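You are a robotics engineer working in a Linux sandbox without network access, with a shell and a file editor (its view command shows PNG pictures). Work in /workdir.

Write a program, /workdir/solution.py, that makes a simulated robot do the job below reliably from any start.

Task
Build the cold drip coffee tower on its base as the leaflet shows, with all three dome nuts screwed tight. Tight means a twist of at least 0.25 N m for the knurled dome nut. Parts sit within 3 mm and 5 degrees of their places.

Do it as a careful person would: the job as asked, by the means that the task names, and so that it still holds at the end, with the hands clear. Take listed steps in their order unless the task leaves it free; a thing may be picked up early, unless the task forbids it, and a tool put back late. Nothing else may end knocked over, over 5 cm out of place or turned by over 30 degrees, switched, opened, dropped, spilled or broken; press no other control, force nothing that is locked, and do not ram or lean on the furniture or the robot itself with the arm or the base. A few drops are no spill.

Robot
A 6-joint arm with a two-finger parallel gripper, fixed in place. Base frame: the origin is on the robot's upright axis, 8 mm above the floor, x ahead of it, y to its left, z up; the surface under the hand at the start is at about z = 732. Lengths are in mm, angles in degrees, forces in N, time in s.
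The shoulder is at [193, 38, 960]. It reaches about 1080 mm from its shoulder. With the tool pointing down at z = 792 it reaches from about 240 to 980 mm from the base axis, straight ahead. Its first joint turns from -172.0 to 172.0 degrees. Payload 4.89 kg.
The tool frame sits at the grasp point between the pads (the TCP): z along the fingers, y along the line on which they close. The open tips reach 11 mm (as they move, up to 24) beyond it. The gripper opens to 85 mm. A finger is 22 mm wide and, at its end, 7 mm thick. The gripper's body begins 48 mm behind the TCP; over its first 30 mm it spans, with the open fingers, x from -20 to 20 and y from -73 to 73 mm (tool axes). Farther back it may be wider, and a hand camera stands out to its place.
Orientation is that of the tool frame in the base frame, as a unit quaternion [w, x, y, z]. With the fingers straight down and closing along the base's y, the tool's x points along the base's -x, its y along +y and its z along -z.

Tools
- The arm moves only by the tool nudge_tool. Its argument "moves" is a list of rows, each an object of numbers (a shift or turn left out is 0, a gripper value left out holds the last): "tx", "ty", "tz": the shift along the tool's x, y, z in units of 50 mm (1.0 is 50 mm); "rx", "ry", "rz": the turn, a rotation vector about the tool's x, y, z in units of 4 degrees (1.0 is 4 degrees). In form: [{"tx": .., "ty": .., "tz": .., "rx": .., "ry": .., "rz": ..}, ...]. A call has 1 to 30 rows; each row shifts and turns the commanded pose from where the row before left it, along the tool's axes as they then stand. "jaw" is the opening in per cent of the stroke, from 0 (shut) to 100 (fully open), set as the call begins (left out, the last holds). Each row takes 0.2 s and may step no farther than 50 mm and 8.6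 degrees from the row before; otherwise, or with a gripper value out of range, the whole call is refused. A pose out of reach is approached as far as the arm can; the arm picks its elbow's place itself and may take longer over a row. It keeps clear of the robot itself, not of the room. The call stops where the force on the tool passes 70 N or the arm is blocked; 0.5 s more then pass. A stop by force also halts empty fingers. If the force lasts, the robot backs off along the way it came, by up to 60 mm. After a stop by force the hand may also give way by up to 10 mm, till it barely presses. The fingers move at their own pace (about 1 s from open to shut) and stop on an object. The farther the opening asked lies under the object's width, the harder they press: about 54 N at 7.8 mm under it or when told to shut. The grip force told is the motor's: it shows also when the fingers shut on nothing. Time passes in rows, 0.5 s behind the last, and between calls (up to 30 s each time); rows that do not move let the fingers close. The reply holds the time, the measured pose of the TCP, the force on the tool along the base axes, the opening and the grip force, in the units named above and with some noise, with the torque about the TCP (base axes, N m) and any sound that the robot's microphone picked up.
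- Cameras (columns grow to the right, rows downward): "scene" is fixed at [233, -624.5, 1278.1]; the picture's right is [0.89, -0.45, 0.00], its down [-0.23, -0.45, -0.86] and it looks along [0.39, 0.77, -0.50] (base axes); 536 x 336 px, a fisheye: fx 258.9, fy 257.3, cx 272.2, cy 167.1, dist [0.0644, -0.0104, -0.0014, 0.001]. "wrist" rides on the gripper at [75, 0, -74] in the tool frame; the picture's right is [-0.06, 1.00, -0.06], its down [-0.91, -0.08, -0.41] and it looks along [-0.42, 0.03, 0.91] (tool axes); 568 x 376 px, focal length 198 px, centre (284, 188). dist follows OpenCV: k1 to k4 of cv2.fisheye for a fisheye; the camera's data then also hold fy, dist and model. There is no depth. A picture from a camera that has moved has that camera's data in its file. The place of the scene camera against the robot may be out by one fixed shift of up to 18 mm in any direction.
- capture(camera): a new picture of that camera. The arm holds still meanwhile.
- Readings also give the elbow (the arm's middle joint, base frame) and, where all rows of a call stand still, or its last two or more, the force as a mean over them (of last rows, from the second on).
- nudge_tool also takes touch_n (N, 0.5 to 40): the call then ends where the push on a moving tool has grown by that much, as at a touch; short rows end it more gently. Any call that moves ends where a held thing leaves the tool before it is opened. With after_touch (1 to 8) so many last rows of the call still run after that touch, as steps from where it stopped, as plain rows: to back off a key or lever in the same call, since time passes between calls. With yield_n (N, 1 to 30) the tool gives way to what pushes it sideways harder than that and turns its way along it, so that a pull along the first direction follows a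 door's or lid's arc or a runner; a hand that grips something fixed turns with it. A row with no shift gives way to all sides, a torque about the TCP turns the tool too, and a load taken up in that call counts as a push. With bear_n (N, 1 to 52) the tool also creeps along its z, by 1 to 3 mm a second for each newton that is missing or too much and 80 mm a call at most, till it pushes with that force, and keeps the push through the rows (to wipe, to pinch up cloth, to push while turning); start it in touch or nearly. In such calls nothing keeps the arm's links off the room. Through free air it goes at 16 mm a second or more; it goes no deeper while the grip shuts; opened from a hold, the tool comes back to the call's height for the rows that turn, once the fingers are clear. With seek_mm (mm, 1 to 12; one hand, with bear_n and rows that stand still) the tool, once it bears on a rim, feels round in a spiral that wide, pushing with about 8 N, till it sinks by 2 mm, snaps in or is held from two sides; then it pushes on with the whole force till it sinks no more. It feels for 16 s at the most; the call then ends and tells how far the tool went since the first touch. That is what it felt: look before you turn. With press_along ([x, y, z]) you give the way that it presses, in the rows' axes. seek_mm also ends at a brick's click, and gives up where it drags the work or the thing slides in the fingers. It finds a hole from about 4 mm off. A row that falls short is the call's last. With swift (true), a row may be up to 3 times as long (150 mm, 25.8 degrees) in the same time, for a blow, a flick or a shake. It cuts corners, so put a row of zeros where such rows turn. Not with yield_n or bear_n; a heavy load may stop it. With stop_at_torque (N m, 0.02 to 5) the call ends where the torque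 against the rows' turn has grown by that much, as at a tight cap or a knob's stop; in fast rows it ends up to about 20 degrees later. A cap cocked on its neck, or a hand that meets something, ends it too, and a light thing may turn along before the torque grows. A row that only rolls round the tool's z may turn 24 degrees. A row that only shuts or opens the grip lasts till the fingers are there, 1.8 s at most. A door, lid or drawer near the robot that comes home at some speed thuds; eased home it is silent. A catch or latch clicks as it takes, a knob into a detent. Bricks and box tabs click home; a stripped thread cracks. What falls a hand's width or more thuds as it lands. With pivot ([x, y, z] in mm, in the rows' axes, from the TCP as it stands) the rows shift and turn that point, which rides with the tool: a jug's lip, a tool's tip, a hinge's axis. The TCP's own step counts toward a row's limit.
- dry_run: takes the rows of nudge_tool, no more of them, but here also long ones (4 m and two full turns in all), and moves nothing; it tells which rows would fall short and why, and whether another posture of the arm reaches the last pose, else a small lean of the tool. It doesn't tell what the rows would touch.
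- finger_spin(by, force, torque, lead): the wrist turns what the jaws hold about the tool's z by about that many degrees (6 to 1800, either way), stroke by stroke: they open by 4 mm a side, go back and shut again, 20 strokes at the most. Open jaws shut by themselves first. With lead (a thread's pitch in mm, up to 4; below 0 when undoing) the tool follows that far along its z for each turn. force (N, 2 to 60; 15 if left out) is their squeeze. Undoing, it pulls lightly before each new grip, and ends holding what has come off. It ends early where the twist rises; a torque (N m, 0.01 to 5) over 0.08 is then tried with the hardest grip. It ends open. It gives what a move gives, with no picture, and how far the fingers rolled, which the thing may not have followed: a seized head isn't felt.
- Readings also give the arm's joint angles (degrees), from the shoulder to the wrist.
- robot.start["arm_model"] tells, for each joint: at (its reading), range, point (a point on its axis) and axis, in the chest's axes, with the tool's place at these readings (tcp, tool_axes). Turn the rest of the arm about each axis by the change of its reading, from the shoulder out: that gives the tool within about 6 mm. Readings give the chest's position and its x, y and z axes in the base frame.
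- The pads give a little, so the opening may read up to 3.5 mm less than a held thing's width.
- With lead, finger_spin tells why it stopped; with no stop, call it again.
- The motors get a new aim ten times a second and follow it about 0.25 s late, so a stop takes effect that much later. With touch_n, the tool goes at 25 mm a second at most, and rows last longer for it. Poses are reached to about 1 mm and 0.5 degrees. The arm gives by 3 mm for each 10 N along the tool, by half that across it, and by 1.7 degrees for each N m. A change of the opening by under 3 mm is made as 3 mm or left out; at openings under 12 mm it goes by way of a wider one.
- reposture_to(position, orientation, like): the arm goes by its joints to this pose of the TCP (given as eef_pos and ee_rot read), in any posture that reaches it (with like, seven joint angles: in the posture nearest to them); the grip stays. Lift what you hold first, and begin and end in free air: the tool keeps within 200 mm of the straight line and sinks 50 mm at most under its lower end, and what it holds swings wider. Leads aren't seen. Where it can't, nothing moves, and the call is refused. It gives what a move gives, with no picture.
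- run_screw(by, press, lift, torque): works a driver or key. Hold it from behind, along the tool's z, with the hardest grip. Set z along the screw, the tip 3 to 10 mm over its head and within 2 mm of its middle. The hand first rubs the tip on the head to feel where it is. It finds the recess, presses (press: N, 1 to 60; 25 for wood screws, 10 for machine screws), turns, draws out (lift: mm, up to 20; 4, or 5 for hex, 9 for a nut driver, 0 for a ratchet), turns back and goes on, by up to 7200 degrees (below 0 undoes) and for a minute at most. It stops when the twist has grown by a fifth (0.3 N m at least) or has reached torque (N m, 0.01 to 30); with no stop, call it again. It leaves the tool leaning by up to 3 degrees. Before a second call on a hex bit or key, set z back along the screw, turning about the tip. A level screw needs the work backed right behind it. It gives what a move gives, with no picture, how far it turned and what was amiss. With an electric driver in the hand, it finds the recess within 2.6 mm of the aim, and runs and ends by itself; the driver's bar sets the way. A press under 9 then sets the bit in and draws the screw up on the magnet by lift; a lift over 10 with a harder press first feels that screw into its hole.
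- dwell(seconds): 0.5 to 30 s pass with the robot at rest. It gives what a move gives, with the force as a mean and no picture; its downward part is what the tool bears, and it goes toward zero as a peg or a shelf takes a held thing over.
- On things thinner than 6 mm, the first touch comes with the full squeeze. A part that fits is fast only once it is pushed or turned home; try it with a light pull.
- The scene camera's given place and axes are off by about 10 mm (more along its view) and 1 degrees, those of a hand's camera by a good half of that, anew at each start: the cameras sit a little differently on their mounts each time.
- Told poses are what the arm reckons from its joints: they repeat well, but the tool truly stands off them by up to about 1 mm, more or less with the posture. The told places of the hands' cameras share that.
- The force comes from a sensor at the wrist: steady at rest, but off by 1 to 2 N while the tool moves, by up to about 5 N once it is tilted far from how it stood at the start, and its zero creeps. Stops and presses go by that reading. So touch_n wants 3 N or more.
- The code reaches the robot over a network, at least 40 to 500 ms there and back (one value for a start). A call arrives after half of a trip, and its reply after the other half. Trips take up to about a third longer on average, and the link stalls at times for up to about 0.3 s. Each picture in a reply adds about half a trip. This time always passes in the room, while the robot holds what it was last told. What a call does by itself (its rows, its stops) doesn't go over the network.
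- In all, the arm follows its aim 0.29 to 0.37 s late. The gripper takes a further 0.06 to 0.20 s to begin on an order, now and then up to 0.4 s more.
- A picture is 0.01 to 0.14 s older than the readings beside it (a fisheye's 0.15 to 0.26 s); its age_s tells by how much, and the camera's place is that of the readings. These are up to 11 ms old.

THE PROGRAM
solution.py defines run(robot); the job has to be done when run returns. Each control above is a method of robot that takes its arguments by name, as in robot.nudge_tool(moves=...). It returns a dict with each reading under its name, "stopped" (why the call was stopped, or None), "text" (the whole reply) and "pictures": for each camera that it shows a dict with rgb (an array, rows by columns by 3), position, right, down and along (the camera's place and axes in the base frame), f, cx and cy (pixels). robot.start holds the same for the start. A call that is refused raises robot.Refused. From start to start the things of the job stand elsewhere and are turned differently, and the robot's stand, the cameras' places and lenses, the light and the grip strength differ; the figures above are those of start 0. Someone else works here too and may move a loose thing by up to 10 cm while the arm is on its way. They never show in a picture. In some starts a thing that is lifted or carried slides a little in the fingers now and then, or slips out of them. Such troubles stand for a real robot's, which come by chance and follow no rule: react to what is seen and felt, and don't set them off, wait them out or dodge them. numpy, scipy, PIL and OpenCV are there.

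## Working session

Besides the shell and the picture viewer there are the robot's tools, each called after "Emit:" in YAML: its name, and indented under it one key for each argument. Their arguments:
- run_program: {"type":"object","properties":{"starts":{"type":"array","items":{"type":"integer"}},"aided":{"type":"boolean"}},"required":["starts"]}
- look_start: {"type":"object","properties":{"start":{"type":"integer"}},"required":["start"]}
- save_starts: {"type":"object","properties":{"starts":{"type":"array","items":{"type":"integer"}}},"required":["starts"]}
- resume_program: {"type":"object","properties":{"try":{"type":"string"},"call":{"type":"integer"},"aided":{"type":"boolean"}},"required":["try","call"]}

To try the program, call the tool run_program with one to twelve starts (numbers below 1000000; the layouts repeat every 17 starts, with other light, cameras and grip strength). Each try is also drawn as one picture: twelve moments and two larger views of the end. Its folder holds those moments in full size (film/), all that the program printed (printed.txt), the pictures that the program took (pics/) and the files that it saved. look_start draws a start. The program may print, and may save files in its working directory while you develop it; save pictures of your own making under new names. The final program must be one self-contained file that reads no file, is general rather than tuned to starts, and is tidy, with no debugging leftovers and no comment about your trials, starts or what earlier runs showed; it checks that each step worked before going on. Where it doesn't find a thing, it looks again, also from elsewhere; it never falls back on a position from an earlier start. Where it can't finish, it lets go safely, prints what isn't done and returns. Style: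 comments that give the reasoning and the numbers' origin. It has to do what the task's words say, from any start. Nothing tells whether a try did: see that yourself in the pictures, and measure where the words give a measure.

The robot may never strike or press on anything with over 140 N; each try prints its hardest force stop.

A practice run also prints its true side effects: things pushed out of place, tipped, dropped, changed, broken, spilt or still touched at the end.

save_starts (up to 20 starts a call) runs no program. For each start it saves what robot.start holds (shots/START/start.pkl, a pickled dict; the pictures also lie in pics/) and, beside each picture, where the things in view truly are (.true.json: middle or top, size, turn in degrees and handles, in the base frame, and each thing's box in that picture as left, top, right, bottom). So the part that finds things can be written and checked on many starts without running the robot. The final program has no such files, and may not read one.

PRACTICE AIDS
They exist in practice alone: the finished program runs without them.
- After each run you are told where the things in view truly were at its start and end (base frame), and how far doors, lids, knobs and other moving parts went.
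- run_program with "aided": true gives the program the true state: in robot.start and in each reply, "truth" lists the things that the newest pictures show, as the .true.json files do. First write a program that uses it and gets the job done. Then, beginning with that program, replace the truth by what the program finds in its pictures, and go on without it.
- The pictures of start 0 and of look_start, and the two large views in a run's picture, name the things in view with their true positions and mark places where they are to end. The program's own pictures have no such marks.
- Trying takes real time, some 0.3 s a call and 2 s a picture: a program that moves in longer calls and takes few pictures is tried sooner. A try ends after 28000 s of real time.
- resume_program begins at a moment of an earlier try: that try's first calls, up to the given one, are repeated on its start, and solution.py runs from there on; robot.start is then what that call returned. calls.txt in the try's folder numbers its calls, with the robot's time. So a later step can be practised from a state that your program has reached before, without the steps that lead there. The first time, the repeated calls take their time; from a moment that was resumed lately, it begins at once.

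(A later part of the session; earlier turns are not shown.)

```bash
cd /workdir && cat src/d_job.py
```

```text
# --------------------------------------------------------------------------
# Telling the parts from the neighbouring kits' look-alikes
# --------------------------------------------------------------------------

# Bounds on logarithms of: brightness against the bench; red/green and green/blue
# against the grey base plate; and the spread of the brightness round the part.
WALNUT = [(-1.3, -0.15), (0.1, 0.5), (0.05, 0.6), (0, 0.2)]
BRASS = [(-0.9, 0.5), (0.02, 0.4), (0.28, 3), (0, 0.3)]
DOMED_BRASS = [(-1.8, -0.3), (0.1, 0.5), (0.55, 3), (0.17, 1)]
PALE = [(-0.45, 0.9), (-0.07, 0.06), (-0.1, 0.2), (0, 0.22)]
CLEAR = [(-0.35, 0.12), (-0.08, 0.06), (0, 0.28), (0, 0.13)]
# The circle (r, z) on each part where its material shows from above.
MATERIALS = {FLASK: (12, 30, CLEAR), SHELF: (29, 12, WALNUT), CYLINDER: (24.5, 38, BRASS),
             FILTER: (11, 6, PALE), SPREADER: (17, 9, PALE), PILLAR: (8, 60, WALNUT),
             NUT: (7, 19, DOMED_BRASS), VESSEL: (16, 17, BRASS), LID: (19, 11.3, WALNUT)}
# The share of a part's edges that has to show: from afar, from close by, and on the tower.
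# Each lies about midway between what the part gives and what its look-alike or its empty place
# gives: a dome nut has 0.6 to 0.9, for instance, a plain thumb nut 0.4 and a bare rod 0.2.
LEAST_MATCH = {FLASK: (0.3, 0.26, 0.35), SHELF: (0.42, 0.42, 0.35), CYLINDER: (0.33, 0.38, 0.42),
               FILTER: (0.42, 0.42, 0.3), SPREADER: (0.42, 0.42, 0.43), PILLAR: (0.42, 0.5, 0.35),
               NUT: (0.42, 0.5, 0.38), VESSEL: (0.2, 0.33, 0.33), LID: (0.42, 0.5, 0.48)}


def tones(body, views, r, z):
    """Log colours round a circle on a body: views by points by channels."""
    found = []
    for view in views:
        pixels = view.pixels(body.outward(r * level(np.arange(0, 360, 20.0)) + z * UP))
        if view.shows(pixels).all():
            found.append(cv2.remap(view.rgb, pixels[None].astype(np.float32), None,
                                   cv2.INTER_LINEAR)[0])
    return np.log(np.array(found, float) + 8)


def plainly_seen(body, score, on_tower=False):
    """Whether that match, in two close views, proves a part. A fallen one shows a quarter less."""
    return score > LEAST_MATCH[body.shape][1 + on_tower] * (0.75 if body.lean > 45 else 1)


def best_views(views, place, count):
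    showing = [v for v in views if v.shows(v.pixels(place))]
    return sorted(showing, key=lambda v: np.linalg.norm(v.eye - place))[:count]


# --------------------------------------------------------------------------
# Grips and seats
# --------------------------------------------------------------------------

# Where the pads take each part, the better way first: its width there, how low they may reach
# and where that band ends. They reach as low as the tower allows, as parts may slide.
# The shelf's ring is 13.4 mm thick, but the flat inner pad meets the hollow with its edges,
# which makes 16.3 mm; the shelf's second band is an eye.
BANDS = {FLASK: [(56, 22, 40), (37, 55, 66)], SHELF: [(16.3, 1.5, 12), (24, 1.5, 12)],
         CYLINDER: [(44, 40, 56)], FILTER: [(7, 56, 72)], SPREADER: [(47, 2, 18)],
         PILLAR: [(22, 28, 60)], NUT: [(24.4, 2, 15)], VESSEL: [(58, 42, 75)],
         LID: [(18, 13, 28)]}

# How a part can come to rest after a fall: the lean of its axis, its width between the pads,
# and how far from its foot they take it, so that they miss the bench as it is stood up again.
FALLEN = {FLASK: [(90, 56, 25), (180, 56, 25)], SHELF: [],
          CYLINDER: [(81, 54, 35.5), (106, 54, 35.5), (180, 54, 35.5)], FILTER: [(102, 7, 26)],
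          SPREADER: [(90, 47, 17.5), (180, 47, 9)], PILLAR: [(90, 22, 30)], NUT: [(90, 24.4, 17.5)],
          VESSEL: [(90, 58, 35), (180, 58, 35)], LID: [(140, 60, 7.5), (180, 60, 7.5)]}

# Heights over the bench for each step of the leaflet: where the part's foot first meets the
# tower, and where it comes to rest.
SEATS = [(20, 14), (ROD_TOP, 105.7), (117.7, 84), (140, 87), (160, 134),
         *[(ROD_TOP, 117.7)] * 3, (ROD_TOP, 177.7), *[(ROD_TOP, 189.7)] * 3, (189.7, 175.7),
         (250.7, 244.4)]
# How far the fingers may lean; a negative tilt has the camera on the upper side.
TILTS = (0, 2, 4, 6, 8, 11, 14, 18, 22, 26, 30, 35, 40, 45, -15, -22, -30, -38, -45, -52, -60)
PITCH = 1.25  # the rods are M8
SLEEVE = (18, 60, 85)  # the band on a rod's thick foot, where leaning pads miss the shelf
TIGHT = 0.33  # N m: the 0.25 asked for, and four times the scatter of a reading


class Grip:
    """A hold on a part: the tool's pose, and the width between the pads."""

    def __init__(self, body, band, heading, tilt, spot=(0, 0, 0), skew=0):
        self.width, lowest, highest = np.array(band) * body.scale
        self.heading, self.tilt, self.skew, self.tool = heading, tilt, skew, hand(heading, tilt)
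        # A leaning pad, 22 mm wide, reaches lowest with one corner. The middle of its level
        # chord, a little higher up, goes on the spot, so that shutting does not shift the part.
        slope, height = np.tan(np.radians(abs(tilt) + 1e-6)), min(highest - lowest, 11)
        ahead = min(height / slope, 22 * np.hypot(1, slope) - height * slope)
        way = -1 if tilt < 0 else 1
        corner = body.outward(spot) + lowest * UP - way * level(heading) * (ahead - height * slope) / 2
        self.tcp = corner - 11 * way * self.tool[:, 0] - tip_reach(self.width) * self.tool[:, 2]

    @property
    def pose(self):
        return self.tcp, self.tool


def carried(body, start, end):
    """Where a held body is after the tool has gone from one pose to another."""
    rotation = end[1] @ start[1].T
    return Body(body.shape, end[0] + rotation @ (body.place - start[0]), rotation @ body.axes,
                body.scale)


def carried_pose(pose, old, new):
    """A pose that goes along with a body."""
    rotation = new.axes @ old.axes.T
    return new.place + rotation @ (pose[0] - old.place), rotation @ pose[1]


def pitching_pose(body, pose, goal):
    """The tool's pose that makes a body, now held at pose, that goal, with the pads still level."""
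    if body.shape.round:
        across = body.axes.T @ pose[1][:, 1]
        body = body.moved(by=wrap(bearing_of(across) - 90, 180) * body.axes[:, 2])
    return carried_pose(pose, body, goal)


def setting_pose(body, pose, goal, heading):
    """The tool's pose that stands a body, now held at pose, at goal, near that heading."""
    swing = np.cross(body.axes[:, 2], UP)
    rotation = turn(unit(swing) * body.lean)
    spin = wrap(heading - heading_of(rotation @ pose[1]))
    if not body.shape.round:
        spin += wrap(bearing_of(goal.axes[:, 0]) - bearing_of(rotation @ body.axes[:, 0]) - spin, 120)
    rotation = turn(spin * UP) @ rotation
    return goal.place + rotation @ (pose[0] - body.place), rotation @ pose[1]


def raised(pose, height):
    return pose[0] + height * UP, pose[1]


def lowest_point(pose, opening):
    return pose[0][2] + (hand_points(round(opening)) @ pose[1][2]).min()


# --------------------------------------------------------------------------
# The job
# --------------------------------------------------------------------------

class Job:
    BENCH = 740  # the task gives 732, and the robot's stand differs by about 1 cm

    def __init__(self, robot):
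        self.arm = Arm(robot)
        self.base = self.rods = self.first_base = None
        self.built, self.loose = [], []
        self.strangers = np.zeros((0, 4))  # posts over whatever else stands on the bench
        self.held = None  # the body in the fingers, and the tool's pose at which it is so
        self.vacated = None  # where that body stood
        self.first_blots, self.first_found = None, []  # the bench as it was before the work began
        self.rejected = []  # what was taken for a part, but did not bear a close look
        self.bad_grips = []  # (width, tilt) of those with which the present step failed
        self.blocked = []  # the tool's poses that the present step could not get to
        self.grip_rate = 5.5  # N for each mm of squeeze; the data sheet's, till it is measured
        self.doubts = []
        self.bench_tone = self.grey_tone = None

    # ---- keeping clear ----

    def posts(self, but=None):
        bodies = [b for b in [self.base] + self.built + self.loose if b is not None and b is not but]
        if self.vacated and not self.held and not but:
            bodies.append(self.goal()[0].moved(12 * UP))  # what has left the fingers may be there
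        return np.vstack([self.strangers] + [b.posts() for b in bodies])

    def clearance(self, pose, opening, posts):
        """Room round the hand; that round the arm counts less, as no force stop guards it."""
        tcp, tool = pose
        return min(gap(tcp + hand_points(round(opening)) @ tool.T, 0, posts),
                   0.7 * gap(self.arm.links(tcp, tool), Arm.LINK_RADIUS, posts))

    def in_hand(self, pose=None):
        return carried(*self.held, pose or self.arm.pose)

    def route(self, start, end, opening):
        """Rows from pose to pose: direct if that is short and clear, else up, over and down."""
        arm, posts = self.arm, self.posts()

        def room(pose):
            least = self.clearance(pose, opening, posts)
            if self.held:
                least = min(least, gap(self.in_hand(pose).outward(self.held[0].shape.points), 0, posts))
            return least

        enough = min(20, room(start) - 1, room(end) - 1)
        spare = min(6, arm.spare(*start), arm.spare(*end))
        ways = [[]] if apart(start[0], end[0]) < 60 else []
        top = max(start[0][2], end[0][2])
        for aside, rise in itertools.product((0, 90, -90), (0, 50, 110, 180, 250)):
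            ways.append([(np.r_[p[:2], top + rise] + aside * level(arm.bearing(p) + 90) * (p[2] < top), r)
                         for p, r in (start, end)])
            if aside:
                ways[-1] = [raised(start, 30)] + ways[-1] + [raised(end, 30)]
        best = (-np.inf, None)
        for way in ways:
            corners, rows = [start] + way + [end], []
            for a, b in zip(corners, corners[1:]):
                if np.linalg.norm(a[0] - b[0]) > 0.01 or not way or not np.allclose(a[1], b[1]):
                    rows += [arm.drawn_in(*pose, spare) for pose in arm.line(a, b, 30)]
            least = np.inf
            for before, pose in zip([start] + rows, rows):
                # Away from its ends, where it runs fast, a way has to leave more room.
                far = min(np.linalg.norm(pose[0] - start[0]), np.linalg.norm(pose[0] - end[0])) > 110
                halfway = arm.between(before, pose, [0.5])[0]
                least = min(least, min(room(pose), room(halfway)) - (20 if far else enough))
                if least < best[0]:
                    break
            if least >= 0:
                return rows
            if least > best[0]:
                best = (least, rows)
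        if best[0] < 3 - max(enough, 8):
            raise Setback("no clear way")
        return best[1]

    def travel(self, pose):
        stopped = self.arm.follow(self.route(self.arm.aim, pose, self.arm.opening))
        if stopped:
            raise Setback("stopped on the way: " + stopped)

    # ---- finding things ----

    def lookout(self, pose):
        """The pose, raised till the hand is well clear of everything."""
        posts = self.posts()
        for rise in range(0, 300, 10):
            higher = self.arm.drawn_in(*raised(pose, rise))
            if self.clearance(higher, self.arm.opening, posts) > 18:
                break
        return higher

    def view_from(self, tcp, tool):
        self.travel(self.lookout((tcp, tool)))
        return self.arm.look()

    def over_bench(self, bearing, distance, height, twist=0):
        """A picture from high enough to pass over the leaflets, which stand 260 mm tall."""
        place = self.arm.shoulder + distance * level(bearing)
        return self.view_from(np.r_[place[:2], self.BENCH + height], hand(bearing + twist))

    def spot_base(self, views):
        """Where the base's plate and ring show best, each view on its own, and how well."""
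        total = 0
        for view in views:
            chart = Chart([view], self.arm.shoulder, 1200, 4.0)
            score = np.max([chart.rings(np.array([[0, 0, 80 * k, self.BENCH + 10]]))
                            + 0.5 * chart.rings(np.array([[0, 0, 31 * k, self.BENCH + 18]]))
                            for k in (0.9, 0.95, 1, 1.05, 1.1)], 0)
            # Before calibration the views disagree by about 10 mm.
            spread = cv2.dilate(np.maximum(score, 0) ** 2, np.ones((5, 5)))
            total = total + cv2.GaussianBlur(spread, (0, 0), 1.5)
        return np.r_[chart.peaks(total, 1, 60)[0], self.BENCH], total.max()

    def bench_views(self, centre, spread=1.0):
        """Two rows of pictures over the kit. The twists move the fingers' blind spots about."""
        return [self.over_bench(self.arm.bearing(centre) + spread * side, 640 + spread * out, 300, twist)
                for side, out, twist in ((-32, -140, 0), (-16, -140, 25), (0, -140, -25),
                                         (16, -140, 25), (32, -140, 0), (30, 140, -20),
                                         (15, 140, 20), (-15, 140, -20), (-30, 140, 20))]

    def base_views(self, centre):
        """Pictures from all round the base: large turns and tilts show the mount's error."""
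        views = []
        for side, tilt in ((-130, 0), (-70, 0), (-50, 30), (0, 30), (50, 30), (0, 0), (70, 0), (130, 0)):
            heading = self.arm.bearing(centre) + side
            views.append(self.view_from(centre + 290 * UP - 3 * tilt * level(heading), hand(heading, tilt)))
        return views

    def measure_base(self, views, centre):
        chart, trials = Chart(views, centre, 115, 1.5), []
        for z, k in itertools.product(self.BENCH + np.arange(-32, 33, 4), np.arange(0.86, 1.15, 0.02)):
            score = chart.rings(np.array([[0, 0, 80 * k, z + 8], [0, 0, 29 * k, z + 20],
                                          [0, 0, 33 * k, z + 20]]))
            trials.append((score.max(), k, *chart.peaks(score, 1, 10)[0], z))
        _, scale, *place = max(trials)
        base = max((Body(BASE, place, turn(a * UP), scale) for a in range(0, 120, 2)),
                   key=lambda b: match(b, views)[0])
        return fit(base, views, (5, 5, 5, 0, 0, 5, 0.05), widths=(4, 3, 2, 2, 1.5, 1, 1))

    def find_base(self):
        """Searches the bench for the base and calibrates the camera; returns the views."""
        views = []
        for bearings in ((25, -5, -35, -65), (-95, -50, -20, 10, 55, 85)):
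            views += [self.over_bench(bearing, 620, 390) for bearing in bearings]
            centre, score = self.spot_base(views)
            if score < 0.6:  # the base scores 1 to 2, other round things under 0.5
                continue
            views += self.bench_views(centre) + self.base_views(centre)
            if min(len(room_spots(views, calibrate=True)) for _ in range(2)) < 20:
< truncated lines 292-341 >
...) < 2:
                continue
            if not shape.round:
                body = max((body.moved(by=a * UP) for a in range(0, 120, 2)),
                           key=lambda b: match(b, near[:3])[0])
            body = slide(body, near, 3, 1)[0]
            merit = self.merit(body, chart.views) + haze[chart.index(body.place)]
            found.append((merit - self.distrust(body), body))
        return [body for merit, body in sorted(found, key=lambda f: -f[0]) if merit > LEAST_MATCH[shape][0]]

    def distrust(self, body):
        return 0.12 * sum(b.shape is body.shape and apart(b.place, body.place) < 8 for b in self.rejected)

    def find_parts(self, views, wanted):
        """Adds to the loose parts those of the wanted shapes that are missing there."""
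        chart = Chart(views, self.first_base.place, 560, 2.0)
        # The plainest parts claim their places first, the faint glass last.
        for shape in (SHELF, PILLAR, LID, FILTER, SPREADER, CYLINDER, NUT, VESSEL, FLASK):
            missing = wanted.count(shape) - sum(b.shape is shape for b in self.loose)
            guesses = self.standing(shape, chart) if missing > 0 else []
            for _ in range(missing):
                guesses = [body for body in guesses if self.has_room(body)]
                self.loose += (self.seek_lost(shape, chart, guesses) if self.first_found else guesses)[:1]
        self.find_strangers(views)
        if not self.first_found:
            self.first_found = list(self.loose)
            self.first_blots = chart.blots(self.base.place[2] + 10) * chart.clear_of([self.base] + self.loose, 25)

    def forget_gone(self, parts, views):
        """Forgets those loose parts whose places the views show bare, and returns them. A part
        that is still there matches 0.3 or more, the bare bench about 0.1."""
        gone = []
        for body in parts:
            near, others = best_views(views, body.middle, 4), [b for b in self.near(body.place) if b is not body]
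            if any(v.edges_of(body, others)[2] > 0.5 for v in near) and slide(body, near, 2, 1, others)[1] < 0.2:
                gone.append(body)
        self.loose = [body for body in self.loose if body not in gone]
        return gone

    def seek_lost(self, shape, chart, guesses):
        """Looks closely at the best guesses, and at the blots that are new on the bench, for a part
        that has fallen or has been moved; returns what it finds, the likeliest first."""
        found, new = [], chart.blots(self.base.place[2] + 10) - cv2.dilate(self.first_blots, np.ones((7, 7)))
        new = chart.blurred(np.maximum(new, 0) * chart.clear_of([self.base] + self.loose, 10), shape.radius / 2)
        for spot in [body.place[:2] for body in guesses[:2]] + list(chart.peaks(new - 0.15, 4, 30)):
            in_range = 350 < apart(spot, self.arm.shoulder) < 1090 and apart(spot, self.first_base.place) < 480
            if in_range and all(score < 0.65 for score, _ in found):
                novelty = new[chart.index(spot)]
                found += [(score + 0.3 * novelty - self.distrust(body), body)
                          for score, body in self.identify(shape, spot) if body.lean < 45 or novelty > 0.15]
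        return [body for _, body in sorted(found, key=lambda f: -f[0])]

    def identify(self, shape, spot):
        """Looks closely for a part near a spot, whichever way up it lies: [(match, body)] or []."""
        spot, found = np.r_[spot, self.base.place[2]], []
        rests = [[resting(shape, spot, self.base.scale, lean, bearing)
                  for bearing in (range(0, 360 if lean % 180 else 1, 6) if shape.round else range(0, 120, 2))]
                 for lean in [0] + [rest[0] for rest in FALLEN[shape]]]
        tallest = max((bodies[0] for bodies in rests), key=lambda body: body.top)
        # The camera looks at the spot from either side of the way to the tower, not across it.
        side = wrap(bearing_of(self.base.place - spot) - self.arm.bearing(spot))
        side = np.copysign(40 + min(abs(side), 110) * (apart(spot, self.base.place) < 200), side)
        views, others = self.close_views(tallest, self.arm.bearing(spot) + side, 15), self.near(spot)
        span = min(max(shape.radius, shape.height / 2), 40) + 6
        for bodies in rests:
            trials = sorted((slide(body, views, span, 1.2, others) for body in bodies), key=lambda t: -t[1])
            for body, _ in trials[:6]:
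                body = fit(body, views, (2, 2, 0.5, 0, 0, 4 * (len(bodies) > 1), 0), others)
                # Of the many ways to lie, one fits a single view by chance, so both have to tell.
                groups = [views] if body.lean < 45 else [[view] for view in views]
                found.append((np.mean([match(body, group, others=others)[0] for group in groups]), body))
        score, body = max(found, key=lambda f: f[0] - 0.06 * (f[1].lean > 45))
        return [(score, body)] if plainly_seen(body, score) and self.has_room(body) else []

    def near(self, place):
        return [b for b in [self.base] + self.built + self.loose if apart(b.place, place) < 200]

    def has_room(self, body):
        return apart(body.middle, self.base.place) > BASE.radius * body.scale + 6 and all(
            apart(body.middle, b.middle) > min(b.shape.radius, 36) + 8 for b in self.loose)

    def find_strangers(self, views):
        """Posts over all spots that stand above the bench and belong to no part of the kit."""
        spots = np.vstack([room_spots(views), self.strangers[:, [0, 1, 3]]])
        spots = spots[(spots[:, 2] > self.base.place[2] + 10) & (spots[:, 2] < self.base.place[2] + 265)]
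        for body in [self.base] + self.loose:
            extent = body.shape.radius if body.lean < 45 else max(body.shape.radius, body.shape.height / 2)
            spots = spots[np.hypot(*(spots - body.middle).T[:2]) > extent * body.scale + 25]
        cells = {tuple(spot[:2] // 25): spot for spot in spots[np.argsort(spots[:, 2])]}
        self.strangers = np.array([(x, y, 10, z) for x, y, z in cells.values()]).reshape(-1, 4)

    def built_on(self, base):
        return [carried(b, (self.base.place, self.base.axes), (base.place, base.axes))
                for b in self.built]

    def recheck_base(self, views, span=0, pivot=None):
        """Follows the base, which stands loose, to where these views show it, if they do: up to
        span away, and turned about its middle or about the rod at pivot."""
        newest = [self.in_hand() if self.held else self.goal()[0]]  # it may hide some of the tower

        def showing(base):
            tower = [base] + self.built_on(base)
            keyed = [(b, [o for o in tower + newest if o is not b]) for b in tower if not b.shape.round]
            return np.average([match(b, views, others=others)[0] for b, others in keyed], weights=[
                np.clip(sum(len(v.edges_of(b, others)[0]) for v in views) - 25, 1, 100) for b, others in keyed])

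        # Each fit starts level on the bench. It may leave it a little, to take out the arm's own
        # error in the posture that it works in.
        bench, k = self.first_base.place[2], self.base.scale
        starts = [Body(BASE, (*self.base.place[:2], bench), turn(bearing_of(self.base.axes[:, 0]) * UP), k)]
        if span:
            chart = Chart(views, self.base.place, span + 90, 1.5)
            plate = chart.rings(np.array([[0, 0, 80 * k, bench + z * k] for z in (0, 10.5)]))
            for place in chart.peaks(plate, 2, 8):
                shift = np.r_[place - self.base.place[:2], 0]
                starts.append(max((starts[0].moved(shift, a * UP) for a in range(-60, 60, 2)), key=showing))
        fits = [fit(start, views, (2, 2, 0.3, 0.1, 0.1, 1, 0), self.built_on(start) + newest,
                    about=start.outward(150 * UP), widths=(3, 2, 1.5, 1, 1)) for start in starts]
        base = max(fits, key=showing)
        if showing(base) < 0.36:  # a true fit gives 0.42 or more, one that is 3 mm off 0.3
            return False
        if pivot is not None:
            base = min((base.moved(by=a * base.axes[:, 2]) for a in (0, 120, 240)),
                       key=lambda b: apart(b.outward(self.base.inward(pivot)), pivot))
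        self.base, self.built = base, self.built_on(base)
        return True

    # ---- planning ----

    def rods_without(self, shape):
        """The places, in the base's frame, of the rods that bear no such part yet."""
        return self.rods[LEAFLET_ORDER[:len(self.built)].count(shape):]

    def goal(self):
        """The next part at its place on the tower, and how far above that it meets the tower."""
        step = len(self.built)
        shape, (entry, seat) = LEAFLET_ORDER[step], SEATS[step]
        place = self.base.outward(seat * UP)
        if shape in (PILLAR, NUT):
            place = self.base.outward(self.rods_without(shape)[0] + seat * UP)
        elif shape not in (FLASK, SHELF):
            bearer = {CYLINDER: 1, FILTER: 2, SPREADER: 2, VESSEL: 8, LID: 12}[shape]
            place[:2] = self.built[bearer].place[:2]
        axes = turn(bearing_of(self.base.axes[:, 0]) * UP)
        return Body(shape, place, axes, self.base.scale), (entry - seat) * self.base.scale

    def grips(self, body, way, tilt):
        band = BANDS[body.shape][way]
        if body.lean > 45:
            _, width, z = min(FALLEN[body.shape], key=lambda rest: abs(rest[0] - body.lean))
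            return [Grip(body, (width, -7, 7), bearing_of(body.axes[:, 1]) + side, tilt, z * UP)
                    for side in range(-90, 270, 180 if body.lean < 170 else 15)]
        if body.shape.round:
            return [Grip(body, band, self.arm.bearing(body.place) + side, tilt)
                    for side in range(-165, 166, 5)]
        # The shelf is taken by its ring between two arms, or by an eye along its arm; at more
        # than 22 degrees askew, a pad would meet an arm.
        grips = []
        for spoke, skew, side in itertools.product(SPOKES, (0, -8, 8, -15, 15, -22, 22), (0, 180)):
            heading = bearing_of(body.axes @ spoke) + skew + side + (0 if way else 90)
            spot = ROD_CIRCLE * spoke if way else -27.9 * turn(skew * UP) @ spoke
            grips.append(Grip(body, band, heading, tilt, spot, skew))
        return grips

    def grip_cost(self, pose, opening, lift, posts):
        """Smaller for a pose with more room and less twist; infinite if it can't be had."""
        arm, bench, lowest = self.arm, self.base.place[2], lowest_point(pose, opening)
        tilt = np.degrees(np.arccos(np.clip(-pose[1][2, 2], -1, 1)))
        if lowest < bench or tilt > 73:
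            return np.inf
        spare = min(arm.spare(*pose), arm.spare(*raised(pose, lift)))
        if spare < 2 or not arm.wrist_allows(*pose) or arm.links(*pose)[:, 2].min() < bench + 70:
            return np.inf
        room = self.clearance(pose, opening, posts[posts[:, 3] > lowest - 0.2])
        if room < 1.5:
            return np.inf
        return (60 / min(room, 15) + 45 / min(spare, 20) + abs(arm.roll(*pose) - 8) / 60
                + max(tilt - 45, 0) / 3)

    def takes(self, body, way, tilt, posts):
        """The grips of one kind that can be had, with their costs, the best first."""
        takes = []
        for grip in self.grips(body, way, tilt):
            cost = self.grip_cost(grip.pose, grip.width + 16, 50, posts) + (grip.skew / 15) ** 4
            if cost < np.inf:
                sight = np.linspace(grip.tcp + grip.tool @ CAMERA, body.middle, 12)
                cost += 5 * sum((tool[:, 1] @ grip.tool[:, 1]) ** 4
                                for tcp, tool in self.blocked if apart(tcp, grip.tcp) < 20)
                takes.append((cost + 2 * (gap(sight, 0, posts) < 6), grip))
        return sorted(takes, key=lambda take: take[0])

    def plan(self, body, goals, lift):
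        """The best grip that serves both to take the body and to set it down as one of the
        goals: (cost, grip, the hand's heading there)."""
        posts, best = self.posts(but=body), (np.inf, None, None)
        for way, tilt in itertools.product(range(len(BANDS[body.shape])), TILTS):
            # Leaning pads meet the shelf's ring with their corners, and it rolls between them.
            handicap = 8 * way + abs(tilt) / (1.4 if body.shape is SHELF and not way else 5)
            # A low camera sees the shelf edge-on, and can't tell how it hangs in the fingers.
            handicap += max(tilt - 22, 0) * (body.shape is SHELF)
            handicap += 10 * sum(abs(width - BANDS[body.shape][way][0] * body.scale) + abs(bad - tilt) / 10 < 1
                                 for width, bad in self.bad_grips)
            if handicap + 13 > best[0]:
                continue
            takes = self.takes(body, way, tilt, posts)[:1 if body.shape.round and body.lean < 45 else 8]
            for (cost, grip), goal in itertools.product(takes, goals):
                pose = pitching_pose(body, grip.pose, goal)
                cost += self.grip_cost(pose, grip.width + 8, lift, posts) + handicap
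                # Over the tower, the base has to show ahead of the fingers.
                sight = (self.base.place - pose[0]) @ pose[1] - CAMERA
                cost += 8 * (apart(goal.place, self.base.place) < BASE.radius and -sight[0] > sight[2])
                if cost < best[0]:
                    best = (cost, grip, heading_of(pose[1]))
        return best

    def handy(self, body, base, loose):
        """Whether the hand gets well at a part, with the tower there and these parts about."""
        bodies = [base] + self.built_on(base) + [b for b in loose if b is not body]
        posts = np.vstack([self.strangers] + [b.posts() for b in bodies])
        return any(cost < 20 for tilt in TILTS for way in range(len(BANDS[body.shape]))
                   for cost, _ in self.takes(body, way, tilt, posts))

    def free_places(self, body, lean, clear_of=()):
        """The body at that lean, turned every way, wherever the bench surely has room for it:
        where it is, and where a part about as large has been taken from. These places lie well
        away from the given bodies and stay handy, also if the last of those is the towed base."""
        shape, posts, goals = body.shape, self.posts(but=body), []
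        base = [b for b in [self.base, *clear_of] if b.shape is BASE][-1]
        for old in [body] + [b for b in self.first_found if b.shape.radius > shape.radius - 6]:
            spot = np.r_[old.middle[:2], base.place[2]]
            if (all(apart(spot, b.place) > b.shape.radius + shape.radius + 40 for b in clear_of)
                    and self.handy(resting(shape, spot, body.scale), base, set(self.loose) - {body})):
                goals += [resting(shape, spot, body.scale, lean, a) for a in range(0, 360, 15)]
        return [g for g in goals if gap(g.posts()[:, :3] * [1, 1, 0], g.posts()[:, 2], posts) > 15]
```

```bash
cd /workdir && sed -n 288,345p src/d_job.py
```

```text
            if score < 0.6:  # the base scores 1 to 2, other round things under 0.5
                continue
            views += self.bench_views(centre) + self.base_views(centre)
            if min(len(room_spots(views, calibrate=True)) for _ in range(2)) < 20:
                continue
            base = self.measure_base(views[-8:], centre)
            if match(base, views[-8:])[0] > 0.5:
                # The farthest rod first, so that the camera never hangs over a finished one.
                self.rods = np.array(sorted(ROD_CIRCLE * SPOKES, reverse=True,
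                                            key=lambda rod: apart(base.outward(rod), self.arm.shoulder)))
                self.base = self.first_base = base
                self.bench_tone = np.median(tones(base, views, 100, 0), (0, 1))
                self.grey_tone = np.median(tones(base, views, 48, 12), (0, 1))
                return views
        raise Setback("the base is not to be seen")

    def survey(self, spread):
        """Finds the base, and returns pictures of all that lies round it."""
        if self.base is None:
            return self.find_base()
        views = self.bench_views(self.base.place, spread) + self.base_views(self.base.place)
        if not self.recheck_base(views[-8:], 200):
            raise Setback("the base is no longer to be seen")
        return views

    def merit(self, body, views):
        """How well the body's edges match, less what speaks against its material."""
        views = best_views(views, body.middle, 8)
        # In one or two views, there are chance matches.
        merit = match(body, views, others=[self.base] + self.built)[0] * min(len(views) / 3, 1)
        r, z, bounds = MATERIALS[body.shape]
        seen = tones(body, views, r, z)
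        if len(seen) and body.lean < 45:
            tone = np.median(seen, (0, 1))
            red, green, blue = tone - self.grey_tone
            looks = np.array([(tone - self.bench_tone).mean(), red - green, green - blue,
                              np.median(seen.mean(2).std(1))])
            merit -= np.abs(looks - np.clip(looks, *np.transpose(bounds))) @ [0.5, 2, 1, 2]
        # A kit lies round its own base; the neighbours' parts begin some 350 mm off.
        return merit - max(apart(body.place, self.base.place) - 350, 0) / 1000

    def standing(self, shape, chart):
        """The upright parts of one shape that there seem to be, the likeliest first."""
        bench, scale, found = self.base.place[2], self.base.scale, []
        rims = scale * shape.rims[(shape.rims[:, 3] > 2) & (shape.rims[:, 2] > 4)
                                  & ~shape.rims[:, :2].any(1)]
        rims[:, 3] = bench + 3 * np.round(rims[:, 3] / 3)  # so that shapes share their fields
        rings = chart.rings(rims)
        # The flask is all glass: its edges alone match no better than clutter does by chance.
        haze = 0.6 * chart.haze(bench + 20) if shape is FLASK else 0 * rings
        for x, y in chart.peaks(rings + haze, 24, 12):
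            body = Body(shape, (x, y, bench), np.eye(3), scale)
            near = best_views(chart.views, body.middle, 8)
            if len(near) < 2:
                continue
            if not shape.round:
                body = max((body.moved(by=a * UP) for a in range(0, 120, 2)),
                           key=lambda b: match(b, near[:3])[0])
```

```bash
cd /workdir && cat src/e_work.py
```

```text
    # ---- looking closely ----

    def close_views(self, body, heading, tilt):
        """Two close pictures of a body: one from the side, then one at that heading."""
        top = np.r_[body.middle[:2], body.top]
        side = -80 * np.sign(wrap(heading - self.arm.bearing(top)) + 0.1)
        return [self.view_from(top + 20 * UP - 24 * tool[:, 2], tool)
                for tool in (hand(heading + side), hand(heading, tilt))]

    def locate(self, body, views, span):
        """The loose body where these views show it. A single view is one from between the
        fingers, in whose shade less of it shows."""
        self.loose.remove(body)
        others = self.near(body.place)
        turns = range(0, 360, 4) if 45 < body.lean < 170 and len(views) > 1 else [0]
        found = max((slide(body.moved(by=a * UP, about=body.middle), views, span, 0.75, others)
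                     for a in turns), key=lambda trial: trial[1])[0]
        spin = 0 if body.shape.round and body.lean < 45 else 3
        found = fit(found, views, (2, 2, 0.5, 0, 0, spin, 0), others)
        if len(views) == 1 and views[0].edges_of(body, others)[2] < 0.5 * views[0].edges_of(body)[2]:
            found = body  # behind a neighbour, it is left to the fingers to tell
        elif not plainly_seen(found, match(found, views, others=others)[0] * (1.4 if len(views) == 1 else 1)):
            self.rejected.append(body)
            raise Setback(f"the {body.shape.name} is not where it was seen")
        self.loose.insert(0, found)
        return found

    def follow_base(self, views, pivot=None):
        """Finds the base again in close views, or from farther off if the tower hides it there."""
        if not (self.recheck_base(views, 110, pivot)
                or self.recheck_base(self.base_views(self.base.place), 110, pivot)):
            raise Setback("the base is no longer where it was")

    def on_tower(self, heading=None, tilt=15, pivot=None):
        """The next part, if it is seen upright at or over its place."""
        goal, lift = self.goal()
        heading = self.arm.bearing(goal.place) if heading is None else heading
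        views = self.close_views(goal.moved(12 * UP), heading, tilt)
        self.follow_base(views, pivot)
        goal, others = self.goal()[0], [self.base] + self.built
        rises = np.arange(-1, min(lift, 30), 0.5)
        scores = match(goal, views, rises[:, None] * UP, others) - 0.08 * (rises > 1.5)
        body = goal.moved(rises[scores.argmax()] * UP)
        body = fit(body, views, (1, 1, 1, 0.5, 0.5, 0 if body.shape.round else 1, 0), others)
        in_line = apart(body.place, goal.place) < 2.5 and body.lean < 4
        return body if in_line and plainly_seen(body, match(body, views, others=others)[0], True) else None

    def height_left(self, part):
        return part.place[2] - self.goal()[0].place[2]

    def check_hold(self):
        """Follows the held part if it has slid down, swung or turned between the pads; returns
        the view that shows it."""
        if not self.holding():
            raise Setback(f"the {self.in_hand().shape.name} has slipped out of the fingers")
        arm, body, view = self.arm, self.in_hand(), self.arm.look()
        pads = arm.tcp + (tip_reach(arm.opening) - 5) * arm.tool[:, 2]
        frame, expected = hand(heading_of(arm.tool)), match(body, [view])[0]
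        drops = np.arange(-8, body.top - pads[2] + 8, 0.5)[:, None] * -UP
        turns = [(0, swing, 0) for swing in range(-30, 31, 2)]
        if body.shape is SHELF and expected < 0.6:
            turns += itertools.product(range(-9, 10, 3), range(-9, 10, 3), range(-12, 13, 2))
        trials = []
        for angles in turns:
            turned = body.moved(by=frame @ angles, about=pads)
            scores = match(turned, [view], drops)
            trials.append((scores.max() - np.linalg.norm(angles) / 300, turned.moved(drops[scores.argmax()])))
        trials.sort(key=lambda trial: -trial[0])
        doubt = (0.5, 0.2, 1, 0.2, 1, 0, 0) if body.shape.round else (1, 0.5, 1, 1, 1, 1, 0)
        fits = [fit(start, [view], doubt, frame=frame, about=pads)
                for start in [body] + [trial[1] for trial in trials[:1 if body.shape.round else 6]]]
        # One picture tells less than those before the grip did, so it has to fit clearly better.
        scores = [expected] + [match(b, [view])[0] - (0.08 if k else 0.06) for k, b in enumerate(fits)]
        self.held = (([body] + fits)[np.argmax(scores)], arm.pose)
        return view

    # ---- taking and setting down ----

    def holding(self):
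        return self.held is not None and self.arm.gripping()

    def reach_for(self, body, pose):
        """Brings the open fingers down round a body."""
        depth = body.top + 8 - lowest_point(pose, self.arm.opening)
        self.travel(self.arm.drawn_in(*raised(pose, depth), 1))
        if self.arm.feel(pose, 5):
            self.blocked.append(pose)
            raise Setback(f"something is in the way of the {body.shape.name}")

    def as_gripped(self, body, grip):
        """The body as a picture shows it between the shut pads, which may have turned a shelf."""
        view = self.arm.look()
        if body.shape.round:
            return fit(body, [view], (0.3, 0.3, 0, 0, 0, 0, 0))
        found = max((slide(body.moved(by=a * UP, about=self.arm.tcp + 20 * self.arm.tool[:, 2]), [view], 4, 1)
                     for a in range(-12, 13)), key=lambda trial: trial[1])[0]
        found = fit(found, [view], (1, 1, 0, 0, 0, 2, 0))
        # From a leaning hand the shelf is seen edge-on, and about 1 mm too far off.
        return found.moved(-np.interp(grip.tilt, [26, 40], [0, 0.9]) * level(grip.heading))

    def take(self, planned, grip):
        """Lifts a part, unless a close look shows it so that this grip won't do; tells which."""
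        arm = self.arm
        arm.jaws(grip.width + 16)
        views = self.close_views(planned, grip.heading, grip.tilt)
        body = self.locate(planned, views, 9)
        if self.forget_gone([b for b in self.loose if 0 < apart(b.place, body.place) < 160], views):
            raise Setback(f"a part next to the {body.shape.name} has been moved")
        pose = carried_pose(grip.pose, planned, body)
        if self.grip_cost(pose, grip.width + 15, 30, self.posts(but=body)) == np.inf:
            return False
        self.reach_for(body, pose)
        # A last look: the part may have been moved while the hand came down.
        self.vacated = self.locate(body, [arm.look()], 1.5)
        arm.settle(*pose)
        arm.jaws(0)
        self.loose.remove(self.vacated)
        if not -4 < arm.opening - grip.width < 2:
            self.rejected.append(body)
            raise Setback(f"the fingers missed the {body.shape.name}")
        # The pads have pushed it to their middle; it still stands on the bench.
        across = arm.tool[:, 1]
        body = body.moved(across * (across @ (arm.tcp - pose[0])))
        self.held = (self.as_gripped(body, grip), arm.pose)
        arm.go(arm.drawn_in(*raised(arm.pose, 30), 1), 6)
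        self.check_hold()
        if self.in_hand().middle[2] < body.middle[2] + 3:
            self.let_go(body)
            raise Setback(f"the {body.shape.name} has slid back onto the bench")
        return True

    def line_up(self, heading):
        """Sees the held part and the base in one picture; returns the pose that seats it."""
        view = self.check_hold()
        if not (self.recheck_base([view]) or self.recheck_base([view], 110)):
            raise Setback("the base is no longer where it was")
        return setting_pose(*self.held, self.goal()[0], heading)

    def lower(self, seat, lift, force=5):
        """Feels down towards a seat, slowest where contact is due; returns the height left."""
        arm = self.arm
        for height, step in ((lift - 5, 1.2), (4, 4), (-3 - 0.4 * force, 1)):
            if seat[0][2] + height < arm.tcp[2] and arm.feel(raised(seat, height), step, force):
                break
        return arm.tcp[2] - seat[0][2]

    def insert(self, heading, aside, force):
        """Lowers the held part from just over the tower till it bears; returns the height left."""
        arm, (goal, lift) = self.arm, self.goal()
        tcp, tool = self.line_up(heading)
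        seat = (tcp + aside, tool)
        arm.settle(*raised(seat, lift + 4))
        if goal.shape is SHELF:
            # If a far eye catches on its rod, the shelf swings between the pads under a force too
            # small to feel, and wedges at 10 degrees. At this depth it has swung by 5.
            arm.feel(raised(seat, lift - 10.5), 1.2)
            self.check_hold()
            eyes = self.base.inward(self.in_hand().outward(ROD_CIRCLE * SPOKES))
            if eyes[:, 2].max() > ROD_TOP - 4.5 or apart(self.in_hand().place, goal.place) > 5:
                return lift
        left = self.lower(seat, lift, force)
        for more in (0, 7, 20, 35):
            if not 1.5 < left < max(lift - 7, 4) or goal.shape is NUT or not self.holding():
                break
            # It is past the entry, but rubs on the way or is a push fit near its seat.
            self.recheck_base([self.check_hold()])  # this far down, the base may be out of sight
            seat = setting_pose(*self.held, self.goal()[0], heading)
            arm.go(raised(seat, self.height_left(self.in_hand()) + 1), 6)
            left = self.lower(seat, lift, 5 + more if left < 20 else force + min(more, 7))
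        return left

    def put(self, grip, heading):
        """Carries the held part to the tower and lowers it till it bears; tells whether it
        did so at the height of its seat."""
        arm, (goal, lift) = self.arm, self.goal()
        over_rods = self.base.top - goal.place[2]
        seat = setting_pose(*self.held, goal, heading)
        self.travel(arm.drawn_in(*raised(seat, max(lift, over_rods) + 25), 1))
        self.travel(raised(self.line_up(heading), lift + 10))
        for attempt, aside in enumerate([np.zeros(3)] * 2 + list(1.3 * level(np.arange(0, 360, 60.0)))):
            # The filter may be a push fit from the cylinder's mouth on, which takes up to 10 N.
            left = self.insert(heading, aside, 5 if goal.shape is not FILTER else 28 if attempt else 16)
            # A nut slips only over the plain end of its stud, which is 5 mm long.
            if left < max(lift - (2.2 if goal.shape is NUT else 7), 4) or not self.holding():
                return abs(left) < 2 and self.holding()
            arm.go(raised(arm.pose, lift + 10 - self.height_left(self.in_hand())), 4)
        self.bad_grips.append((grip.width, grip.tilt))
        raise Setback(f"the {goal.shape.name} does not go in")

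    def let_go(self, body, slack=9):
        arm = self.arm
        if arm.opening > 3:
            arm.jaws(arm.opening + slack)
        self.held = None
        rise = max(body.top + 10 - lowest_point(arm.pose, arm.opening), 10)
        arm.go(arm.drawn_in(*raised(arm.pose, rise), 1), 12)

    def set_down(self, goals):
        """Puts the held part on the bench, as the handiest of these bodies near its old place."""
        posts = self.posts()
        goal = min(goals, key=lambda g: apart(g.middle, self.vacated.middle) / 50
                   + self.grip_cost(pitching_pose(*self.held, g), self.arm.opening + 12, 30, posts))
        self.travel(raised(pitching_pose(*self.held, goal), 25))
        self.check_hold()
        self.lower(pitching_pose(*self.held, goal), 25, 4)
        self.let_go(goal, 12)
        self.vacated = None
        self.loose += [body for _, body in self.identify(goal.shape, goal.middle[:2])]

    def set_aside(self, body, clear_of=()):
        """Stands a part at a free place, or gets it as far up as one grip can: the hand pitches
        by 115 degrees at most, and less among other things. From a lean of 65, a flat part
        drops on its foot; a tall one is laid where the next grip can stand it up."""
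        shape, posts = body.shape, self.posts(but=body)
        flat = [a for a in (25, 45, 65) if shape.height < shape.radius]
        for lean in [0] + [a for a in flat + [rest[0] for rest in FALLEN[shape]] if a < min(body.lean + 1, 179)]:
            goals = [goal for goal in self.free_places(body, lean, clear_of) if lean < 70 or any(
                grip.tool[:2, 2] @ goal.axes[:2, 2] < 0
                for tilt in (45, -45) for _, grip in self.takes(goal, 0, tilt, posts))]
            grip = self.plan(body, goals, 30)[1]
            if grip is not None:
                if self.take(body, grip):
                    self.set_down(goals)
                return
        if shape is not SHELF or not self.rake_in(body):
            self.loose.remove(body)
            self.rejected.append(body)
            raise Setback(f"the {shape.name} can't be taken where it is")

    def rake_in(self, shelf):
        """Drags a far shelf nearer by an eye, held too much askew to carry it; tells if it could."""
        arm, bearing, opening = self.arm, self.arm.bearing(shelf.place), 50
        grips = [Grip(shelf, BANDS[SHELF][1], bearing + side, 45, ROD_CIRCLE * spoke)
                 for spoke in SPOKES for side in range(-40, 41, 4)]
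        costs = [self.grip_cost(grip.pose, opening, 30, self.posts()) for grip in grips]
        way = -40 * level(bearing)
        ahead = shelf.moved(way).posts()
        if min(costs) == np.inf or gap(ahead[:, :3] * [1, 1, 0], ahead[:, 2], self.posts(but=shelf)) < 5:
            return False
        grip = grips[np.argmin(costs)]
        arm.jaws(opening)
        self.reach_for(shelf, grip.pose)
        arm.jaws(grip.width - 3)
        arm.feel((grip.tcp + way, grip.tool), 4, 10)
        self.let_go(shelf, 16)
        self.loose.remove(shelf)
        self.loose += [body for _, body in self.identify(SHELF, (shelf.place + way)[:2])]
        return True

    # ---- drawing the tower near ----

    def spare_for_nuts(self, base):
        """How much farther an upright hand could reach, over the farthest bare rod."""
        return min((self.arm.spare(at, hand(0))
                    for at in base.outward(self.rods_without(NUT) + (ROD_TOP + 50) * UP)), default=np.inf)

    def towing_ways(self, rod, grip, posts):
        """Free ways to tow the tower by a rod till the nuts are in reach: (cost, the base at
        every 4 mm). The plate's far rim trails behind that rod like a cart's axle."""
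        radius = BASE.radius * self.base.scale
        least = min(gap(self.base.place[None], radius, posts), 8)
        # The bench may end soon beyond the patch that the kit covered.
        sides = level(np.arange(0, 360, 10.0)).T
        kit = np.vstack([b.posts() for b in [self.first_base] + self.first_found])
        bounds = (kit[:, :3] @ sides + kit[:, 2:3]).max(0) + 25 - radius
        for way in -4 * level(self.arm.bearing(self.base.place) + np.arange(-90, 91, 10)):
            path, room = [self.base], 40
            while len(path) < 60 and room >= least and (path[-1].place @ sides < bounds).all():
                base, hitch = path[-1], path[-1].outward(rod)
                if len(path) % 3 == 0:
                    hold = self.grip_cost(carried_pose(grip.pose, self.base, base), grip.width + 24, 160, posts)
                    if hold == np.inf:
                        break
                    if self.spare_for_nuts(base) > 12:
                        yield len(path) + 200 / max(room, 1) + hold, path[:]
                shaft = (hitch - base.place) / (ROD_CIRCLE * base.scale)
                if shaft @ way < 0:
                    break  # pushed, it would jack-knife
                swing = np.degrees(np.cross(shaft, way)[2] / (ROD_CIRCLE * base.scale + radius))
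                path.append(base.moved(way, swing * UP, about=hitch))
                room = min(room, gap(path[-1].place[None], radius, posts))

    def plan_tow(self, aside):
        """The best way to tow the tower, with that part out of the way: (how many parts it shuts
        in, the grip, the path). The rod is held low down, as a pull at its top tips the tower."""
        plans, loose = [], [b for b in self.loose if b is not aside]
        posts = np.vstack([self.strangers] + [b.posts() for b in loose])
        for rod in self.rods:
            inward = bearing_of(self.base.place - self.base.outward(rod))
            grips = [Grip(self.base, SLEEVE, inward + skew + 180 * (tilt < 0), tilt, rod)
                     for skew in (-20, 0, 20) for tilt in (45, 52, -60)]
            costs = [self.grip_cost(g.pose, g.width + 24, 160, self.posts(but=aside)) for g in grips]
            plans += [(costs[k] + cost, grips[k], path) for k in np.argsort(costs)[:3] if costs[k] < np.inf
                      for cost, path in self.towing_ways(rod, grips[k], posts)]
        best, tried = (np.inf, None, None), []
        for _, grip, path in sorted(plans, key=lambda plan: plan[0]):
            if best[0] and len(tried) < 40 and all(apart(path[-1].place, end) > 15 for end in tried):
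                tried.append(path[-1].place)
                shut_in = sum(not self.handy(b, path[-1], loose) for b in loose)
                best = min(best, (shut_in, grip, path), key=lambda plan: plan[0])
        return best

    def tow(self, grip, path):
        arm = self.arm
        arm.jaws(grip.width + 24)
        self.reach_for(self.base, grip.pose)
        arm.jaws(0)
        if abs(arm.opening - grip.width) > 4:
            self.let_go(self.base, 24)
            raise Setback("the fingers missed the rod")
        # The near rim would dig in, unless the hand bears its share: some 10 N, or 3 mm of give.
        poses = [raised(carried_pose(grip.pose, self.base, base), 4) for base in path]
        arm.follow(poses + [raised(poses[-1], -4)], touch_n=35)
        reached = path[np.argmin([apart(tcp, arm.tcp) for tcp, _ in poses])]
        self.base, self.built = reached, self.built_on(reached)
        self.let_go(self.base, 24)
        self.follow_base(self.close_views(self.base, arm.bearing(self.base.place), 15))

    def draw_near(self):
        """Tows the tower to a handier place, or first sets aside a part that hinders that."""
        best = (np.inf, None, None, None)
        for aside in [None] + sorted(self.loose, key=lambda b: apart(b.place, self.base.place))[:4]:
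            if best[0] and (aside is None or self.handy(aside, self.base, self.loose)):
                best = min(best, (*self.plan_tow(aside), aside), key=lambda plan: plan[0])
        _, grip, path, aside = best
        if grip is None:
            raise Setback("there is no room to draw the tower near")
        if aside is None:
            self.tow(grip, path)
        else:
            self.set_aside(aside, path)

    def make_way(self, body):
        """Helps a part that can't be brought to the tower as it is: stands it up or elsewhere,
        or moves the neighbour or the tower that keeps the hand off it."""
        body = self.locate(body, self.close_views(body, self.arm.bearing(body.place), 15), 9)
        if self.handy(body, self.base, self.loose):
            return self.set_aside(body, [body] if body.lean < 45 else [])
        for other in sorted(self.loose, key=lambda b: apart(b.place, body.place))[1:4]:
            rest = [b for b in self.loose if b is not other]
            if self.handy(body, self.base, rest) and self.handy(other, self.base, rest):
                return self.set_aside(other, [body])
        if self.handy(body, self.base.moved(-400 * UP), self.loose):
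            return self.draw_near()
        return self.set_aside(body, [body])

    # ---- the nuts ----

    def grip_nut(self, wanted):
        """Shuts on a nut with about that force, if the gripper has it; returns the force. That
        grows evenly from an opening 2 mm over the nut's width on, at a rate that each grip tells."""
        arm, width = self.arm, BANDS[NUT][0][0] * self.base.scale
        squeeze = np.clip(wanted / self.grip_rate, 4.2, 14)
        arm.jaws(max(width + 2 - squeeze, 12))
        if not arm.gripping() or abs(arm.opening - width) > 4:
            raise Setback("the fingers have lost the nut")
        self.grip_rate = np.sqrt(self.grip_rate * arm.reply["gripper_force"] / squeeze)
        return arm.reply["gripper_force"]

    def release_nut(self, tcp, side):
        """Takes the load off, since the fingers would jump as they open, and goes to a new hold."""
        arm = self.arm
        for _ in range(3):
            if abs(arm.reply["force"][2]) > 5:
                arm.twirl(arm.aim[0] + 0.35 * arm.reply["force"][2] * UP, arm.side, 8, loaded=True)
        arm.twirl(tcp, side, 22, opening=BANDS[NUT][0][0] * self.base.scale + 9)
        if np.linalg.norm(arm.tcp - tcp) > 1.2:
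            arm.settle(tcp, arm.aim[1])

    def screw_down(self, nut):
        """Runs a nut from where it stands on its rod down to the shelf, and tightens it;
        returns the twist that it has borne."""
        arm, height, twists = self.arm, max(self.height_left(nut), 0), [0]
        first, last = 140, -160  # what the last joint allows, with some to spare
        grip = Grip(nut, BANDS[NUT][0], arm.bearing(nut.place) + first, 0)
        seat = grip.tcp - (height - 2.5) * UP  # the tips stay 4.5 mm over the shelf
        arm.jaws(grip.width + 9)
        self.reach_for(nut, (seat + height * UP, grip.tool))
        for _ in range(int((height + 2) / PITCH * 360 / (first - last)) + 5):
            # On the last turn the hand bears down (2.5 N a millimetre), so that the base stays
            # put, and goes slowly, as the stop comes 0.3 s late. A free nut takes 0.04 N m.
            lower = max(height - PITCH * (first - last) / 360, 0)
            force = self.grip_nut(34 if lower > 1 else 48)  # harder grips make the tower chatter
            press, pace = (0, 22) if lower > 1 else (min(force, 50) / 10, 6)
            if press:
                arm.twirl(seat + (height - press) * UP, first, 8, loaded=True)
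            snug = arm.twirl(seat + (lower - press) * UP, last, pace, loaded=True, stop_at_torque=0.12)
            height = max(height - PITCH * (first - arm.side) / 360, 0)
            if snug:
                twists.append(self.tighten(seat + height * UP))
                if max(twists) >= TIGHT or sum(twist > 0.15 for twist in twists) == 3:
                    break
            self.release_nut(seat + height * UP, first)
        self.release_nut(seat + height * UP, arm.side)
        return max(twists)

    def tighten(self, tcp):
        """Turns a nut on in steps of 4 degrees, each worth some 0.08 N m; returns the greatest
        twist that two readings have shown."""
        arm, twists = self.arm, [0, 0]
        # The knurl has twelve flats, on which the pads hold twice as well as on its corners.
        self.release_nut(tcp, arm.side + 30 * np.ceil(max(-60 - arm.side, 0) / 30))
        zero = arm.reply["wrist_torque"][2]
        push, press, stalls = min(0.6 * self.grip_nut(50) - 12, 14), 0, 0
        height, flats = arm.tcp[2], arm.opening
        for step in range(20):
            press = np.clip(press + 0.35 * (push - arm.reply["force"][2]), 0, max(push, 0) / 2)
            arm.twirl(tcp - press * UP, arm.side - 4 * (step > 0), 8, loaded=True)
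            twists.append(arm.reply["wrist_torque"][2] - zero)
            if step > 4 and max(twists[-4:]) < 0.1:
                break  # it still runs freely
            # The loose base may turn along from 0.2 N m on, unless the hand bears down on it.
            # But what the pads spend on bearing down, they lack for the twist.
            slid, flats = height - arm.tcp[2], min(flats, arm.opening)
            if slid > 1.2 or arm.opening > flats + 0.6:
                push = max(push - 5, 0)
            elif 0.13 < twists[-1] < twists[-2] + 0.05:
                push, stalls = min(push + 10, 48), stalls + 1
            if sorted(twists)[-2] >= TIGHT or slid > 3 or stalls > 6:
                break
        return sorted(twists)[-2]

    # ---- step by step ----

    def fit_part(self):
        """Takes the next part to its place; returns it as it is found there."""
        for _ in range(6):
            goal, lift = self.goal()
            choice = [b for b in self.loose if b.shape is goal.shape]
            if not choice:
                raise Setback(f"no {goal.shape.name} is to be seen")
            if goal.shape is NUT and self.spare_for_nuts(self.base) < 7:
                self.draw_near()
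                continue
            choice = [b for b in choice if apart(b.place, goal.place) < 5] or choice
            goals = [goal.moved(by=a * UP) for a in range(0, 360, 10 if goal.shape.round else 120)]
            plans = [(*self.plan(body, goals if body.lean < 45 else [], lift + 12), body) for body in choice]
            _, grip, heading, body = min(plans, key=lambda plan: plan[0])
            if grip is None:
                self.make_way(body)
            elif self.take(body, grip):
                felt = self.put(grip, heading)
                self.let_go(self.in_hand())
                if felt and goal.shape is FILTER:
                    return self.goal()[0]  # behind the cylinder's glass it hardly shows
                return self.on_tower(heading, grip.tilt)
        raise Setback(f"the {goal.shape.name} can't be brought to the tower")

    def add_part(self, part=None):
        """The leaflet's next step; its part may be on the tower already."""
        shape = LEAFLET_ORDER[len(self.built)]
        if part is not None and shape is not NUT and self.height_left(part) > 2.2:
            self.loose.append(part)
            part = None
        part, twist = part or self.fit_part(), TIGHT
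        if part is not None and shape is NUT:
            twist = self.screw_down(part)
            self.let_go(part)
            part = self.on_tower(pivot=part.place)
        if part is None or abs(self.height_left(part)) > (3 if shape is NUT else 2.2) or twist < 0.15:
            raise Setback(f"the {shape.name} does not sit in its place")
        if twist < 0.28:
            self.doubts.append(f"a dome nut could be tightened to {twist:.2f} N m only")
        self.built.append(part)
        self.vacated, self.bad_grips, self.blocked = None, [], []

    def take_stock(self, spread):
        """Looks at everything anew; returns the next part if it has got onto the tower."""
        views = self.survey(spread)
        part = None if self.vacated is None else self.on_tower()
        self.forget_gone(self.loose, views)
        self.find_parts(views, LEAFLET_ORDER[len(self.built) + (part is not None):])
        return part

    def back_off(self):
        """Frees the hand after a setback, and draws it up."""
        if self.holding():
            self.set_down([self.vacated] + self.free_places(self.vacated, self.vacated.lean))
        self.held = None
        if self.arm.gripping():
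            self.arm.jaws(self.arm.opening + 9)
        if self.base:
            self.arm.go(self.lookout(raised(self.arm.pose, 60)), 12)


def run(robot):
    job, setbacks = Job(robot), []
    while len(job.built) < len(LEAFLET_ORDER) and setbacks.count(len(job.built)) < 6 and len(setbacks) < 16:
        try:
            job.back_off()
            # Each new look at the same step is from other places.
            part = job.take_stock((1, 1, 1.3, 0.7, 1.5, 1.15)[setbacks.count(len(job.built))])
            job.add_part(part)
            while len(job.built) < len(LEAFLET_ORDER):
                job.add_part()
        except (Setback, robot.Refused) as setback:
            print("Setback:", setback)
            setbacks.append(len(job.built))
    try:
        job.back_off()
    except (Setback, robot.Refused) as setback:
        job.doubts.append(f"the hand is not clear ({setback})")
    undone = job.doubts + [f"the {shape.name} is not built in" for shape in LEAFLET_ORDER[len(job.built):]]
    print("Not done: " + "; ".join(undone) if undone else "The tower is built.")
```

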